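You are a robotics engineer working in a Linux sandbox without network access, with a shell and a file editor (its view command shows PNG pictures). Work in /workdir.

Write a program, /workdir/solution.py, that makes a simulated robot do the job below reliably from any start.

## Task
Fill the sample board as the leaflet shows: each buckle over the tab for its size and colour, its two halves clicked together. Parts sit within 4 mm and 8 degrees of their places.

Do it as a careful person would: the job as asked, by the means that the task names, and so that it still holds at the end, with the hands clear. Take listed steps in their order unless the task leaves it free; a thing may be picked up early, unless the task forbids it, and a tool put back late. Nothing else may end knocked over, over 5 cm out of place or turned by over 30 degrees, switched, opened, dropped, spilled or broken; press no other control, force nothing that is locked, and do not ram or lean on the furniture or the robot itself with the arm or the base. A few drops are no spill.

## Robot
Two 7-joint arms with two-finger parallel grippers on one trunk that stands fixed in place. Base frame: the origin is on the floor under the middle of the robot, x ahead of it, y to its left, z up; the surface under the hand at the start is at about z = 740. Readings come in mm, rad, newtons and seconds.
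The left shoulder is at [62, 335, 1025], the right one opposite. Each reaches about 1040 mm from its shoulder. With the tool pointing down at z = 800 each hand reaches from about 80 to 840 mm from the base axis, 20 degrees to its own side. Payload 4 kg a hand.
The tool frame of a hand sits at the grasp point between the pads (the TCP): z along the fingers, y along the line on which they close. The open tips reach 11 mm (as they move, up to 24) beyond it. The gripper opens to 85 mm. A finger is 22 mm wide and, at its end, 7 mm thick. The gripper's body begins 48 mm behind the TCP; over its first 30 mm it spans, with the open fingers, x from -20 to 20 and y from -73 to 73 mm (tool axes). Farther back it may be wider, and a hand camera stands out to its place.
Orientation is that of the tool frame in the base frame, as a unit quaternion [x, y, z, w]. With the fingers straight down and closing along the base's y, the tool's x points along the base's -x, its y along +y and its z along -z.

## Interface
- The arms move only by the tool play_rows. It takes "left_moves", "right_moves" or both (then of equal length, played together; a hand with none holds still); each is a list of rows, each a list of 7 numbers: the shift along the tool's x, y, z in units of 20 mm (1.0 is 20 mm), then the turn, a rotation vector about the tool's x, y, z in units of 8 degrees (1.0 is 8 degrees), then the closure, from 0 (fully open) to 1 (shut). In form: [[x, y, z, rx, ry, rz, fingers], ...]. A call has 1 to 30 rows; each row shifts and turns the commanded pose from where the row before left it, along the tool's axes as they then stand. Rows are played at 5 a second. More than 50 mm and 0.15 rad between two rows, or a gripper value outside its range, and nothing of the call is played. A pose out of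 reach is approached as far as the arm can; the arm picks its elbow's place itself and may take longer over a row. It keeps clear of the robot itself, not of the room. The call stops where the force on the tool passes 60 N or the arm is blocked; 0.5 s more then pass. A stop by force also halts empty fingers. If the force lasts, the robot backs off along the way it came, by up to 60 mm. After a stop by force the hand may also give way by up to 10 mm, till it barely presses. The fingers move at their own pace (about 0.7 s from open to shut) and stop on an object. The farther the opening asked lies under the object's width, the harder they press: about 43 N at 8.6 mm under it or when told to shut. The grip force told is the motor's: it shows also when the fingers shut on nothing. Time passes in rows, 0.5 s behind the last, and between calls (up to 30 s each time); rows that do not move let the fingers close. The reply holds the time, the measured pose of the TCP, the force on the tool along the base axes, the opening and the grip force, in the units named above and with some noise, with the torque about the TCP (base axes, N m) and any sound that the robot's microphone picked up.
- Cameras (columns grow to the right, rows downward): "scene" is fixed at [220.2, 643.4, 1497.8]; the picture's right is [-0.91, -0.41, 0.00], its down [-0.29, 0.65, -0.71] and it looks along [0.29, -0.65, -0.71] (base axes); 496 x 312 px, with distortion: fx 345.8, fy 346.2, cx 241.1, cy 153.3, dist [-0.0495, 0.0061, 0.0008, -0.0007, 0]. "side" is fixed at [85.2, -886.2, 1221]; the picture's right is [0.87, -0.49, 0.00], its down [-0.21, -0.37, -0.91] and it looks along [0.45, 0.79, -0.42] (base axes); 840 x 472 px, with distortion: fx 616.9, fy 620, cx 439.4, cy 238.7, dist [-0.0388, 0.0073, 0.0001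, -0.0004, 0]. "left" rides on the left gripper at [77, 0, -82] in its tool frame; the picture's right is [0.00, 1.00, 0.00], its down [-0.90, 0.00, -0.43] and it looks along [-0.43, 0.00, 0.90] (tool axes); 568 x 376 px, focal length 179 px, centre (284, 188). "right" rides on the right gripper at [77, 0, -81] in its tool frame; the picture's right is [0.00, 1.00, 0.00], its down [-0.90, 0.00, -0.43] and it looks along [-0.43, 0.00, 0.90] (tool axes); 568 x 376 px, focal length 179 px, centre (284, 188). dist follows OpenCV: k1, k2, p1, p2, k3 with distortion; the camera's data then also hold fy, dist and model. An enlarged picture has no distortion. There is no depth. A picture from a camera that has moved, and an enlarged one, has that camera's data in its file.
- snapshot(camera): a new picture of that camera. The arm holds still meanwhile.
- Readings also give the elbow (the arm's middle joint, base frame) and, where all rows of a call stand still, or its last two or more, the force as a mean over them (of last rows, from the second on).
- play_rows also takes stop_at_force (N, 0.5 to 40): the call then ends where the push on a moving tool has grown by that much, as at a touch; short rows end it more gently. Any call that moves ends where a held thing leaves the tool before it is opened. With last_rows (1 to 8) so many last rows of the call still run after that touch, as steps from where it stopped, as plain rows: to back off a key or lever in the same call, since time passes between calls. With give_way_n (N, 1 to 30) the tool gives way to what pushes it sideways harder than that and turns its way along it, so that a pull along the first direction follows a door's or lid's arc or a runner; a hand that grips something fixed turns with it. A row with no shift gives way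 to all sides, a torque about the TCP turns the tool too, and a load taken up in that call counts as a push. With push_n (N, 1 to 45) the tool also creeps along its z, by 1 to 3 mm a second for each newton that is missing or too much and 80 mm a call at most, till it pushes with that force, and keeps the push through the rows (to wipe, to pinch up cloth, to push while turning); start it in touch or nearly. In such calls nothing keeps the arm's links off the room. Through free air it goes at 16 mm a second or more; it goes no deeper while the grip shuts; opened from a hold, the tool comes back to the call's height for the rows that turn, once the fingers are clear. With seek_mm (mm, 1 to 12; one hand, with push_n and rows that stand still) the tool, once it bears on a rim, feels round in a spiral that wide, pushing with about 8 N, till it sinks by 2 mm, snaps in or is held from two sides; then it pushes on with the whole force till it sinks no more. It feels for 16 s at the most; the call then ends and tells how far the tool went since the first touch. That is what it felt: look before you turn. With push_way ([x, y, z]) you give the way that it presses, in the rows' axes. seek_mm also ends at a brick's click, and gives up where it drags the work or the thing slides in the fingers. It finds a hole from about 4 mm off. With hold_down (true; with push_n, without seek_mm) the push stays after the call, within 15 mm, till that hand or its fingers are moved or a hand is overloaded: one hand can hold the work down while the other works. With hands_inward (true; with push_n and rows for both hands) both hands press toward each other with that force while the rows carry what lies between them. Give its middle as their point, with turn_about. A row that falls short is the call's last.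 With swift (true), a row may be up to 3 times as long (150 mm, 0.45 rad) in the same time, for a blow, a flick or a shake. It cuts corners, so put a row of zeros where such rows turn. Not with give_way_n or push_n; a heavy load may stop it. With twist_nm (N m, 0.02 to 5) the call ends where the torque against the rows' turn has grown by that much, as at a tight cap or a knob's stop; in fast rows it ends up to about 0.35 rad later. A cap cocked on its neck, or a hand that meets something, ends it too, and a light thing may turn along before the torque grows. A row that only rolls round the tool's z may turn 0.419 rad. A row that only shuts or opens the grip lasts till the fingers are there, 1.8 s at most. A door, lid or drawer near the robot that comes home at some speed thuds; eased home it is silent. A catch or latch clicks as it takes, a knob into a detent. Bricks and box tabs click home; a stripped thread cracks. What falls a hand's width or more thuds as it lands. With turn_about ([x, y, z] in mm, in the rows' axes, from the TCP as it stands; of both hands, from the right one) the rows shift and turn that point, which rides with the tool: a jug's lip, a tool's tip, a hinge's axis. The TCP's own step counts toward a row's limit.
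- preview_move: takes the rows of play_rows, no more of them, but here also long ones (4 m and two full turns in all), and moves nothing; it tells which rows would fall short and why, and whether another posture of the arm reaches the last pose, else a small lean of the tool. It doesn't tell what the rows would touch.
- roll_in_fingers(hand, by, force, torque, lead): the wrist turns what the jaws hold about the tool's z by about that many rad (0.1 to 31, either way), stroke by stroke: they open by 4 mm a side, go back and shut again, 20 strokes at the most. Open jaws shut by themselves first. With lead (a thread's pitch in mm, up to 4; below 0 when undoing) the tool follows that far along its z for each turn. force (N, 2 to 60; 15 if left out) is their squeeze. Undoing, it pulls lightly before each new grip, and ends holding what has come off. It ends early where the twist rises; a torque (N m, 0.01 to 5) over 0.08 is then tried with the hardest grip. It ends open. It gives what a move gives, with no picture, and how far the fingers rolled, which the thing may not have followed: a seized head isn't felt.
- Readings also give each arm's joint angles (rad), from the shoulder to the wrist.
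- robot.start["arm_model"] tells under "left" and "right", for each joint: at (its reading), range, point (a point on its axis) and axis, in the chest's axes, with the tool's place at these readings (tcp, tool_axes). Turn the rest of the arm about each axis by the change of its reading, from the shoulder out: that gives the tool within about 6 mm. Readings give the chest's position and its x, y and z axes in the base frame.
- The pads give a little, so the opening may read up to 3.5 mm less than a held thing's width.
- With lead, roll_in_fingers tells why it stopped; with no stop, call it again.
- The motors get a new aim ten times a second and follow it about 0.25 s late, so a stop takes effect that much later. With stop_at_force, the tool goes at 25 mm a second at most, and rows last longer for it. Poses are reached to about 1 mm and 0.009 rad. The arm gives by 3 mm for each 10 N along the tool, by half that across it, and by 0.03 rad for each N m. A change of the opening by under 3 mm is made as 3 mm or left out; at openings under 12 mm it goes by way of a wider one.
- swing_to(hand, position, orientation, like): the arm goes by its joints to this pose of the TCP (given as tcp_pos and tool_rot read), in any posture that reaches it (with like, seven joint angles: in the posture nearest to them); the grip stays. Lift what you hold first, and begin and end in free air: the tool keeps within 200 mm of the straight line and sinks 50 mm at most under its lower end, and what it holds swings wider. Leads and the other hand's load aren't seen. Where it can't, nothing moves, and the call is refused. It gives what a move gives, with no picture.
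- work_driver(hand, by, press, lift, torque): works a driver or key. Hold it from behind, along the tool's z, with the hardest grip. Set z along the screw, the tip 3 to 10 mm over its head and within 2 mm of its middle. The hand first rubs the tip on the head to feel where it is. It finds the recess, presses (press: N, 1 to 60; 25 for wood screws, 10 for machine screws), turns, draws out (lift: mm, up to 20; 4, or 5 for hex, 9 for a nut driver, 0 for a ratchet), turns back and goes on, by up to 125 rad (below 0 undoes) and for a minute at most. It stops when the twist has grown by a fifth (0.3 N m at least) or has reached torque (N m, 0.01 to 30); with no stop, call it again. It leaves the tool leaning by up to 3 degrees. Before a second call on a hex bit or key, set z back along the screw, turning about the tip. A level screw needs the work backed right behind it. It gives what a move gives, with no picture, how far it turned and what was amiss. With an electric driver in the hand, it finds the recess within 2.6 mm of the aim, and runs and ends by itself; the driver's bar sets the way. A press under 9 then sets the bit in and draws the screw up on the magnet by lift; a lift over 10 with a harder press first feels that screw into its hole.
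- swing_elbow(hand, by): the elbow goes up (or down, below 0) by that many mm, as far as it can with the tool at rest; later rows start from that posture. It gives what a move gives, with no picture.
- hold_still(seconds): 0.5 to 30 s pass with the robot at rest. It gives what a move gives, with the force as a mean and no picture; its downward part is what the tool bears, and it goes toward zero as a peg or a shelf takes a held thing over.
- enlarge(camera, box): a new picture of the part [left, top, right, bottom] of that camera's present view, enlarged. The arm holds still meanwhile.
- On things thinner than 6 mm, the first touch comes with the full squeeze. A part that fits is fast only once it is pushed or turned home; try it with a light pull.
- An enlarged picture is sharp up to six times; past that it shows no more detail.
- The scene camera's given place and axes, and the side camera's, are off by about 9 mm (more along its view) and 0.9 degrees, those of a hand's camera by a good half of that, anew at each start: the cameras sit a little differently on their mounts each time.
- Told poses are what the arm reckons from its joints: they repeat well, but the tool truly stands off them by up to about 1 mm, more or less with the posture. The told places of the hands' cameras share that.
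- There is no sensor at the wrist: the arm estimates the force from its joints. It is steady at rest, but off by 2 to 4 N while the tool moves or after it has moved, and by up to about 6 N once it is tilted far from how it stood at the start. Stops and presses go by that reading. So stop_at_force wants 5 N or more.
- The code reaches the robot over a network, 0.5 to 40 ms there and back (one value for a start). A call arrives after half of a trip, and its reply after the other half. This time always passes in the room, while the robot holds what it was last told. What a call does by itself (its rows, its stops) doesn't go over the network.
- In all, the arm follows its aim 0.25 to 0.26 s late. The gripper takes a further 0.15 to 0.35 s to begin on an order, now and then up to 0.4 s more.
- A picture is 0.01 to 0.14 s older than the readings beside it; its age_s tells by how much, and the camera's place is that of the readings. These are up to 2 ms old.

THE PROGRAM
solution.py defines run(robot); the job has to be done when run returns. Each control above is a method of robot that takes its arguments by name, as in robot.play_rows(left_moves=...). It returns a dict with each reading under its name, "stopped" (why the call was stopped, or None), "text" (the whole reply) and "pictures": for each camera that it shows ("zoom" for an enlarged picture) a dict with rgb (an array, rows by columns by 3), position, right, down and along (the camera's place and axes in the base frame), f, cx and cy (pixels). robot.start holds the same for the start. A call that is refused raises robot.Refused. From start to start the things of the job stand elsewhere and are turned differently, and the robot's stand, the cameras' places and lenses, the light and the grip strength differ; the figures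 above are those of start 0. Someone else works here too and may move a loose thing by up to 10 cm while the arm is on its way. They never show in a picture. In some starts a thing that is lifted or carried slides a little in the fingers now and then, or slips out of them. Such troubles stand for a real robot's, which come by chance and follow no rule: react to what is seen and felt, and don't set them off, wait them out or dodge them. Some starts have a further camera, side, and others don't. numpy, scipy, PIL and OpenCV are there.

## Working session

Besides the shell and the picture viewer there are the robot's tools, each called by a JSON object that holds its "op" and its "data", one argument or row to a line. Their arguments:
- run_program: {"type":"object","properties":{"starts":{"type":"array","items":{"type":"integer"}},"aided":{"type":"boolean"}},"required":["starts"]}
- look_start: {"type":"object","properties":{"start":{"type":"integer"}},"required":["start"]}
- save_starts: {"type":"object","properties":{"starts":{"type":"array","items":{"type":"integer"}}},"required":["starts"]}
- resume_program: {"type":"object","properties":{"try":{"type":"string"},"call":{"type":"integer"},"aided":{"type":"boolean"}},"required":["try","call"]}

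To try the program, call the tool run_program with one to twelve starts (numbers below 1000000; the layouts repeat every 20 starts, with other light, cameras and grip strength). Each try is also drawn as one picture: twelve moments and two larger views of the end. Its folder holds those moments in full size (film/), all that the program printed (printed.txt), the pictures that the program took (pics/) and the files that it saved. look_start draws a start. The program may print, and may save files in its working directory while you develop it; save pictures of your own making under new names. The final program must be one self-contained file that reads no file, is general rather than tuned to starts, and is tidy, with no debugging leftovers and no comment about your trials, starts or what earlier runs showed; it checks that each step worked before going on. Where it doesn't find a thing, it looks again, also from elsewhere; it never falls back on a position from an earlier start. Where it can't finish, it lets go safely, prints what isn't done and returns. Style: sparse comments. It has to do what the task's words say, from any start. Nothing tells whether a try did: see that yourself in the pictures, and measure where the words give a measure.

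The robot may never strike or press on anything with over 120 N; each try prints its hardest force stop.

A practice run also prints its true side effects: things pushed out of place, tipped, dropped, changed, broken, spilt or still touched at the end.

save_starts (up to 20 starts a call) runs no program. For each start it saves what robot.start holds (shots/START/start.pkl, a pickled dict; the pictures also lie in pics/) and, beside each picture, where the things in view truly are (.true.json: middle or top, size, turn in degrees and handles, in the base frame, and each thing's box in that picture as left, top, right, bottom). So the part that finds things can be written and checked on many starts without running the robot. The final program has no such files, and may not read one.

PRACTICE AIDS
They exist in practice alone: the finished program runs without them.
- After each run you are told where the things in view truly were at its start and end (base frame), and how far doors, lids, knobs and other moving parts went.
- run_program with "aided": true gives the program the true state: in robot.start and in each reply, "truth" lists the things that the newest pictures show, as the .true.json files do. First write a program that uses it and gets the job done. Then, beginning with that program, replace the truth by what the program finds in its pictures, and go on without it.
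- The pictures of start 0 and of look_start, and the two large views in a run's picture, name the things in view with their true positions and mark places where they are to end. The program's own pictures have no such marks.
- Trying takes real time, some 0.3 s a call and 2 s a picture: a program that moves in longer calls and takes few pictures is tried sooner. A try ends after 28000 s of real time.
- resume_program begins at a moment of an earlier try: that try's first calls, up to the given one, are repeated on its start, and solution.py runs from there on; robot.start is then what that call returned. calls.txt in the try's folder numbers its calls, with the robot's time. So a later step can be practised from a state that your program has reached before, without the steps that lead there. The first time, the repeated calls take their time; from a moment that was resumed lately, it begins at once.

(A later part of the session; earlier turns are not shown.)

View /workdir/dev/m_left_0.png

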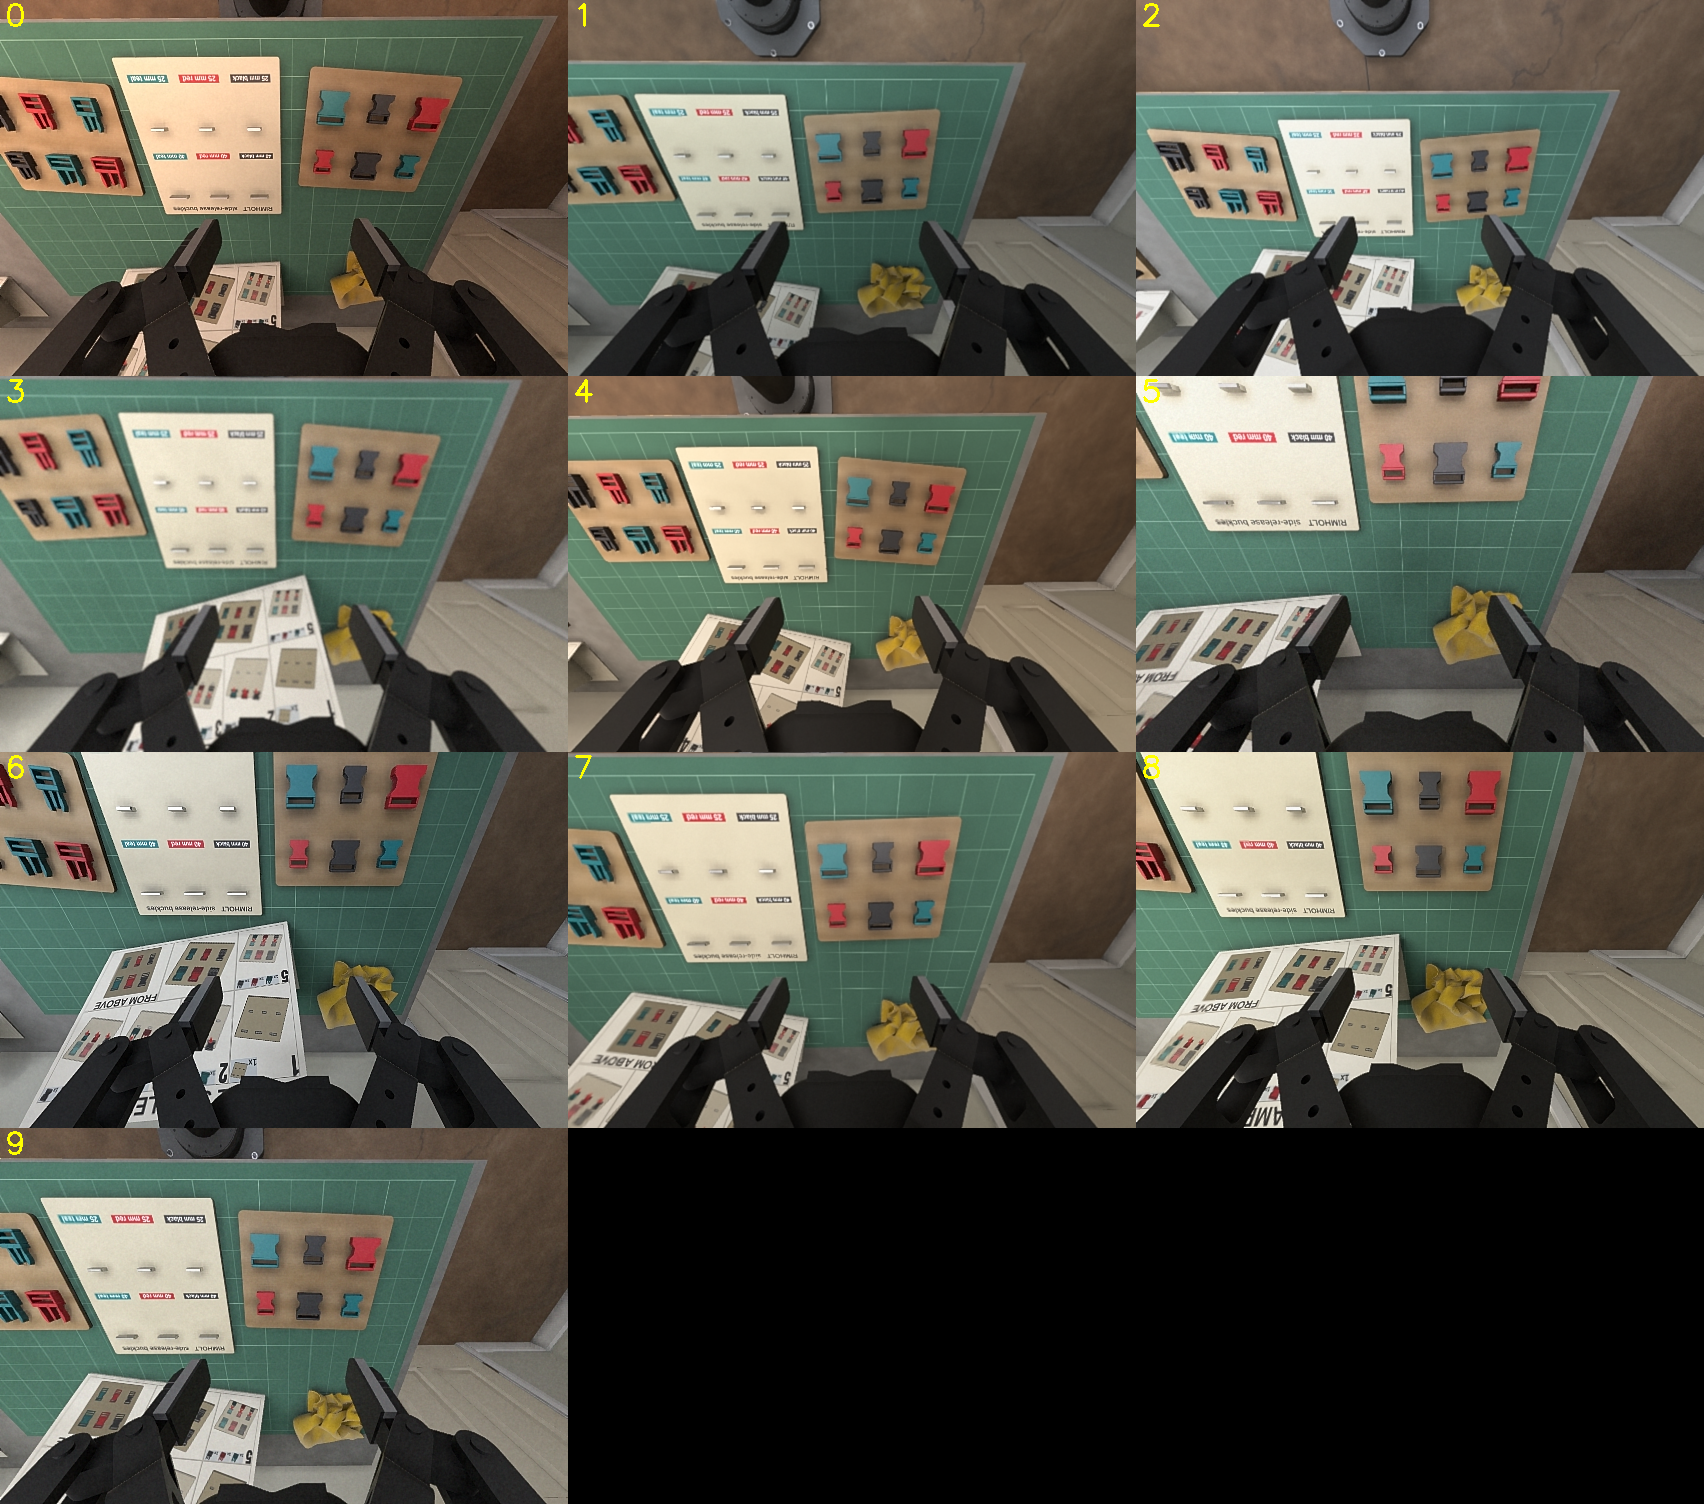

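View /workdir/dev/m_scene_10.png

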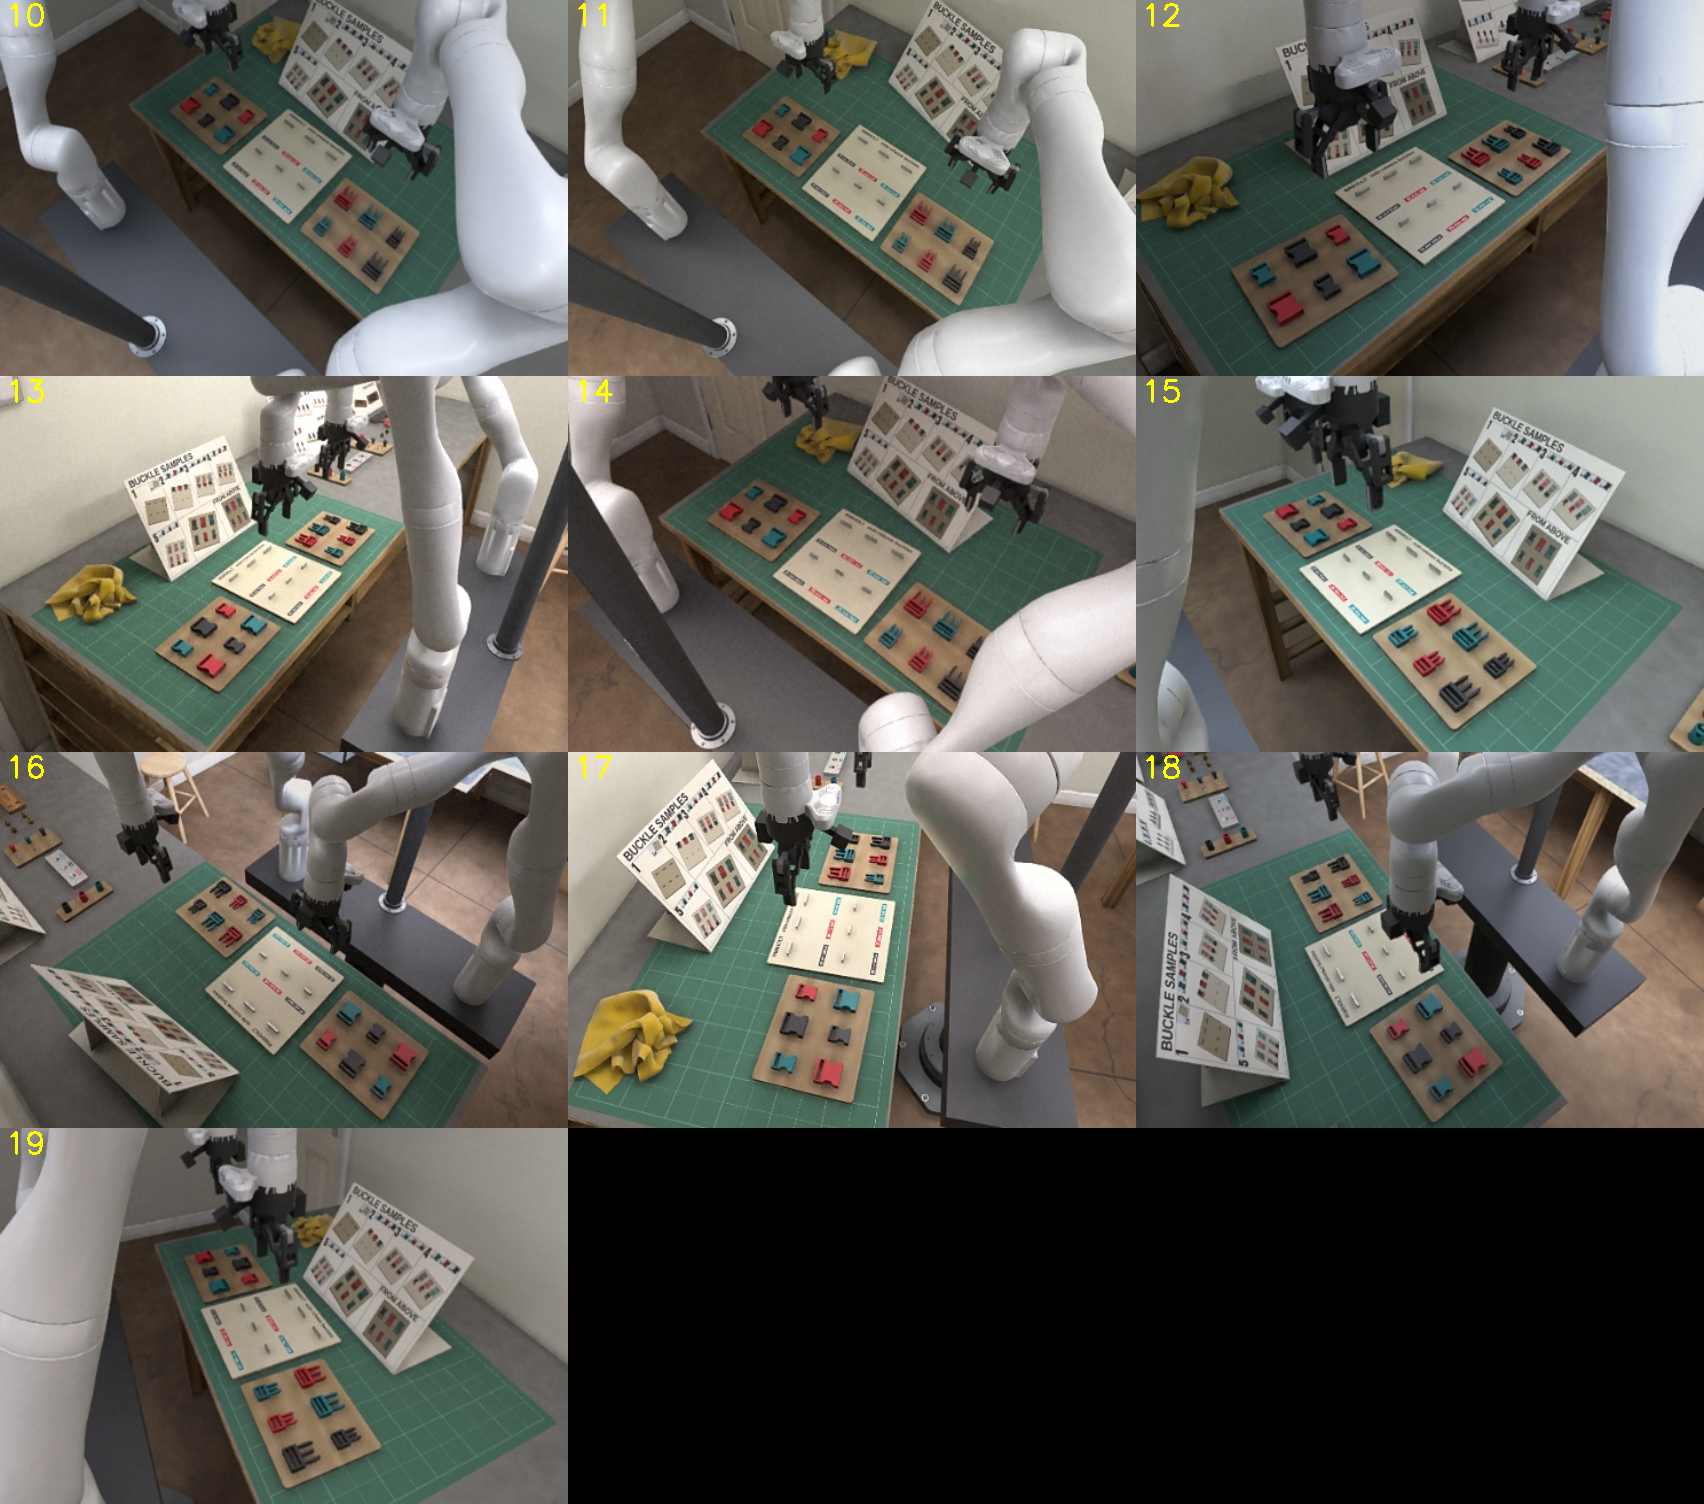

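```bash
cd /workdir; cat > dev/lib0.py <<'E'
import numpy as np, cv2, pickle
from scipy.spatial.transform import Rotation as Rot
DOWN=np.array([[-1.,0,0],[0,1,0],[0,0,-1]])
def Rz(a): return Rot.from_euler('z',a,degrees=True).as_matrix()
def Ry(a): return Rot.from_euler('y',a,degrees=True).as_matrix()
def Rx(a): return Rot.from_euler('x',a,degrees=True).as_matrix()
class B:
    def __init__(s,robot):
        s.r=robot; s.last=robot.start; s.n=0; s.grip={'left':0,'right':0}
    def pose(s,h):
        return np.array(s.last[h+'_tcp_pos'],float), Rot.from_quat(s.last[h+'_tool_rot']).as_matrix()
    def rows(s,h,p,R,g,step=40,n=None):
        p0,R0=s.pose(h)
        rv=Rot.from_matrix(R0.T@R).as_rotvec()
        n=n or max(1,int(np.ceil(max(np.linalg.norm(p-p0)/step,np.linalg.norm(rv)/0.13))))
        out=[];Rc=R0
        for i in range(n):
            d=Rc.T@((p-p0)/n)
            out.append([*(d/20),*(rv/n/np.radians(8)),g]); Rc=Rc@Rot.from_rotvec(rv/n).as_matrix()
        return [[float(x) for x in r] for r in out]
    def go(s,h,p,R,g=None,step=40,n=None,**k):
        if g is not None: s.grip[h]=g
        rows=s.rows(h,np.array(p,float),R,s.grip[h],step,n)
        for i in range(0,len(rows),30):
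            s.last=s.r.play_rows(**{h+'_moves':rows[i:i+30]},**k)
        print('go',h,np.round(p,1),'->',s.last[h+'_tcp_pos'],s.last[h+'_tool_rot'],s.last['stopped'],'F',s.last[h+'_wrist_force'],'open',s.last[h+'_opening'],s.last[h+'_grip_force'],list(s.last.get('pictures',{})),s.last['time_s'])
        return s.last
    def save(s,name,rep):
        pickle.dump(rep,open(name+'.pkl','wb'))
E
cat dev/lib0.py > solution.py; cat >> solution.py <<'E'
def run(robot):
    b=B(robot)
    print([m for m in dir(robot) if not m.startswith('_')])
    r=robot.enlarge(camera='side',box=[505,60,790,300]); print(r['text']); b.save('z0',r)
    r=b.go('left',[480,-60,960],Ry(-35)@DOWN); print(r['text'])
    r=robot.snapshot(camera='left'); print(r['text']); b.save('s1',r)
    b.go('left',[540,-60,1010],Ry(-65)@DOWN)
    r=robot.snapshot(camera='left')
    r=robot.enlarge(camera='left',box=[190,60,380,230]); b.save('z1',r)
    b.go('left',[470,217,850],DOWN)
    r=robot.snapshot(camera='left'); b.save('s2',r)
    r=robot.enlarge(camera='left',box=[184,20,384,220]); b.save('z2',r)
    b.go('right',[470,-363,850],DOWN)
    r=robot.snapshot(camera='right'); b.save('s3',r)
    r=robot.enlarge(camera='right',box=[184,20,384,220]); b.save('z3',r)
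E
```

```text
(no output)
```

{"op": "run_program", "data": {
  "starts": [0],
  "aided": true
}}

```text
start 0: the program ran to its end; ended at 8 s after 12 calls; force stops 0; side effects: none; picture: runs/002_start0/film.png
truly, at the start (base frame, mm): wide black buckle body middle [497.0, 214.0, 755.0], turned -94.0 degrees; wide red buckle body middle [405.0, 302.0, 755.0], turned -94.0 degrees; wide teal buckle body middle [394.0, 138.0, 755.0], turned -94.0 degrees; narrow black buckle body middle [396.0, 220.0, 754.0], turned -94.0 degrees; narrow red buckle body middle [488.0, 132.0, 754.0], turned -94.0 degrees; narrow teal buckle body middle [499.0, 296.0, 754.0], turned -94.0 degrees; wide black buckle clip middle [395.0, -442.0, 755.0], turned -94.0 degrees; wide red buckle clip middle [508.0, -285.0, 755.0], turned -94.0 degrees; wide teal buckle clip middle [502.0, -367.0, 755.0], turned -94.0 degrees; narrow black buckle clip middle [493.0, -448.0, 754.0], turned -94.0 degrees; narrow red buckle clip middle [397.0, -360.0, 754.0], turned -94.0 degrees; narrow teal buckle clip middle [403.0, -278.0, 754.0], turned -94.0 degrees; buckle sample board middle [465.0, -80.0, 751.0], turned -90.0 degrees; buckle body board middle [445.0, 217.0, 744.0], turned -94.0 degrees; buckle clip board middle [452.0, -363.0, 744.0], turned -94.0 degrees
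truly, at the end (base frame, mm): wide black buckle body middle [497.0, 214.0, 755.0], turned -94.0 degrees; wide red buckle body middle [405.0, 302.0, 755.0], turned -94.0 degrees; wide teal buckle body middle [394.0, 138.0, 755.0], turned -94.0 degrees; narrow black buckle body middle [396.0, 220.0, 754.0], turned -94.0 degrees; narrow red buckle body middle [488.0, 132.0, 754.0], turned -94.0 degrees; narrow teal buckle body middle [499.0, 296.0, 754.0], turned -94.0 degrees; wide black buckle clip middle [395.0, -442.0, 755.0], turned -94.0 degrees; wide red buckle clip middle [508.0, -285.0, 755.0], turned -94.0 degrees; wide teal buckle clip middle [502.0, -367.0, 755.0], turned -94.0 degrees; narrow black buckle clip middle [493.0, -448.0, 754.0], turned -94.0 degrees; narrow red buckle clip middle [397.0, -360.0, 754.0], turned -94.0 degrees; narrow teal buckle clip middle [403.0, -278.0, 754.0], turned -94.0 degrees; buckle clip board middle [452.0, -363.0, 744.0], turned -94.0 degrees; buckle body board middle [445.0, 217.0, 744.0], turned -94.0 degrees; buckle sample board middle [465.0, -80.0, 751.0], turned -90.0 degrees; lining middle [826.0, 288.0, 759.0], its own corners [[797.0, 348.0, 741.0], [723.0, 227.0, 752.0], [910.0, 283.0, 741.0], [832.0, 407.0, 741.0]], 30% lying open
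['Refused', 'start']
1.96 times; it has an f, cx and cy of its own
go left [480 -60 960] -> [479.8, -59.4, 959.7] [-0.001, 0.955, 0.002, 0.297] None F [-0.5, 0.3, 1.1] open 85.3 0.1 [] 1.6
time_s: 1.6
left_tcp_pos: [479.8, -59.4, 959.7]
left_tool_rot: [-0.001, 0.955, 0.002, 0.297]
left_wrist_force: [-0.5, 0.3, 1.1]
left_wrist_torque: [0.22, 0.38, -0.06]
left_opening: 85.3
left_grip_force: 0.1
left_joint angles: [1.012, 0.503, 0.003, 1.674, 0.757, 0.775, 1.625]
left_elbow: [172.0, 161.0, 1394.0]
right_tcp_pos: [445.4, -311.3, 1073.6]
right_tool_rot: [0.0, 1.0, 0.0, 0.0]
right_wrist_force: [0.0, -0.9, 1.1]
right_wrist_torque: [0.1, -0.09, 0.02]
right_opening: 85.3
right_grip_force: 0.2
right_joint angles: [-0.853, 0.588, -1.529, 1.538, 0.588, 1.576, 2.478]
right_elbow: [201.0, -510.0, 1378.1]
left joints allow a turn about the tool's z of: [1.571, -4.538]
chest position: [-0.1, 0.1, 1024.8]
chest axes: [[1.0, 0.0, 0.0], [0.0, 1.0, 0.0], [0.0, 0.0, 1.0]]
taken
go left [ 540  -60 1010] -> [539.8, -61.3, 1010.8] [0.001, 0.842, -0.003, 0.539] None F [-1.6, 1.0, 2.3] open 85.3 0.1 [] 3.2
go left [470 217 850] -> [469.5, 217.9, 850.0] [-0.001, 1.0, -0.002, -0.001] None F [-0.5, 0.1, 0.3] open 85.3 0.1 [] 6.0
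go right [ 470 -363  850] -> [469.7, -362.8, 849.4] [-0.001, 1.0, 0.001, -0.001] None F [0.4, -0.8, 0.3] open 85.3 0.1 [] 7.8
```

```bash
cd /workdir; ls -R runs/002_start0; cat runs/002_start0/calls.txt | cut -c1-200; cat runs/002_start0/pics/*zoom.json
```

```text
runs/002_start0:
calls.txt
film
film.png
pics
printed.txt
s1.pkl
s2.pkl
s3.pkl
solution.py
z0.pkl
z1.pkl
z2.pkl
z3.pkl

runs/002_start0/film:
00_0s.png
01_0s.png
02_0s.png
03_6s.png
04_6s.png
05_6s.png
06_6s.png
07_6s.png
08_6s.png
09_8s.png
10_8s.png
11_8s.png

runs/002_start0/pics:
000_left.json
000_left.png
000_right.json
000_right.png
000_scene.json
000_scene.png
000_side.json
000_side.png
001_zoom.json
001_zoom.png
003_left.json
003_left.png
005_left.json
005_left.png
006_zoom.json
006_zoom.png
009_left.json
009_left.png
010_zoom.json
010_zoom.png
012_right.json
012_right.png
013_zoom.json
013_zoom.png
1 0.1 s enlarge
2 1.6 s play_rows
3 1.7 s snapshot
4 3.2 s play_rows
5 3.2 s snapshot
6 3.3 s enlarge
7 6.0 s play_rows
8 6.0 s snapshot
9 6.1 s enlarge
10 7.8 s play_rows
11 7.9 s snapshot
12 7.9 s enlarge
{"position": [85.2, -886.2, 1221.0], "right": [0.871, -0.4913, 0.0], "down": [-0.2072, -0.3673, -0.9067], "along": [0.4454, 0.7898, -0.4217], "f": 1207.4, "cx": 7.0, "cy": 353.5, "age_s": 0.028}{"position": [434.2, -60.8, 975.0], "right": [0.002, 1.0, -0.0055], "down": [-0.0135, 0.0056, 0.9999], "along": [0.9999, -0.0019, 0.0136], "f": 396.0, "cx": 281.8, "cy": 283.1, "age_s": 0.034}{"position": [393.5, 218.1, 931.3], "right": [-0.004, 1.0, -0.0038], "down": [0.9027, 0.0052, 0.4302], "along": [0.4302, -0.0016, -0.9027], "f": 336.6, "cx": 284.0, "cy": 315.8, "age_s": 0.035}{"position": [393.8, -363.3, 931.1], "right": [-0.0028, 1.0, 0.0], "down": [0.9028, 0.0025, 0.4301], "along": [0.4301, 0.0012, -0.9028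], "f": 336.6, "cx": 284.0, "cy": 315.8, "age_s": 0.034}
```

View /workdir/runs/002_start0/film.png

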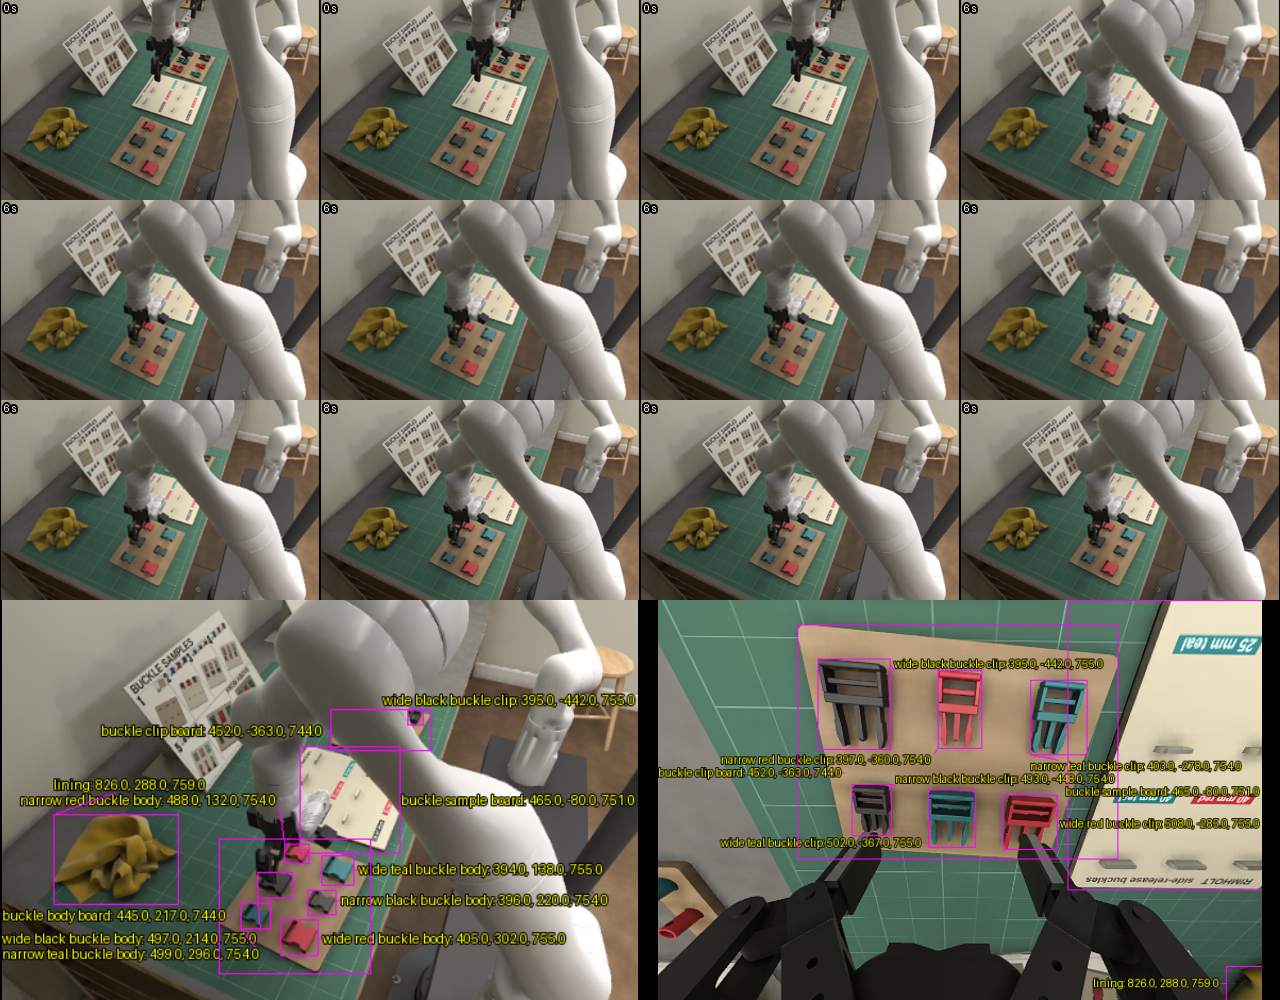

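```bash
cd /workdir; python3 -c "
import cv2
for n,k in [('001_zoom',2),('006_zoom',3),('003_left',2),('010_zoom',2.5),('013_zoom',2.5)]:
    im=cv2.imread(f'runs/002_start0/pics/{n}.png'); print(im.shape)
    if n in('006_zoom','003_left'): im=im[::-1,::-1]
    cv2.imwrite(f'dev/v_{n}.png',cv2.resize(im,None,fx=k,fy=k,interpolation=cv2.INTER_CUBIC))
"
```

```text
(475, 840, 3)
(376, 568, 3)
(376, 568, 3)
(376, 568, 3)
(376, 568, 3)
```

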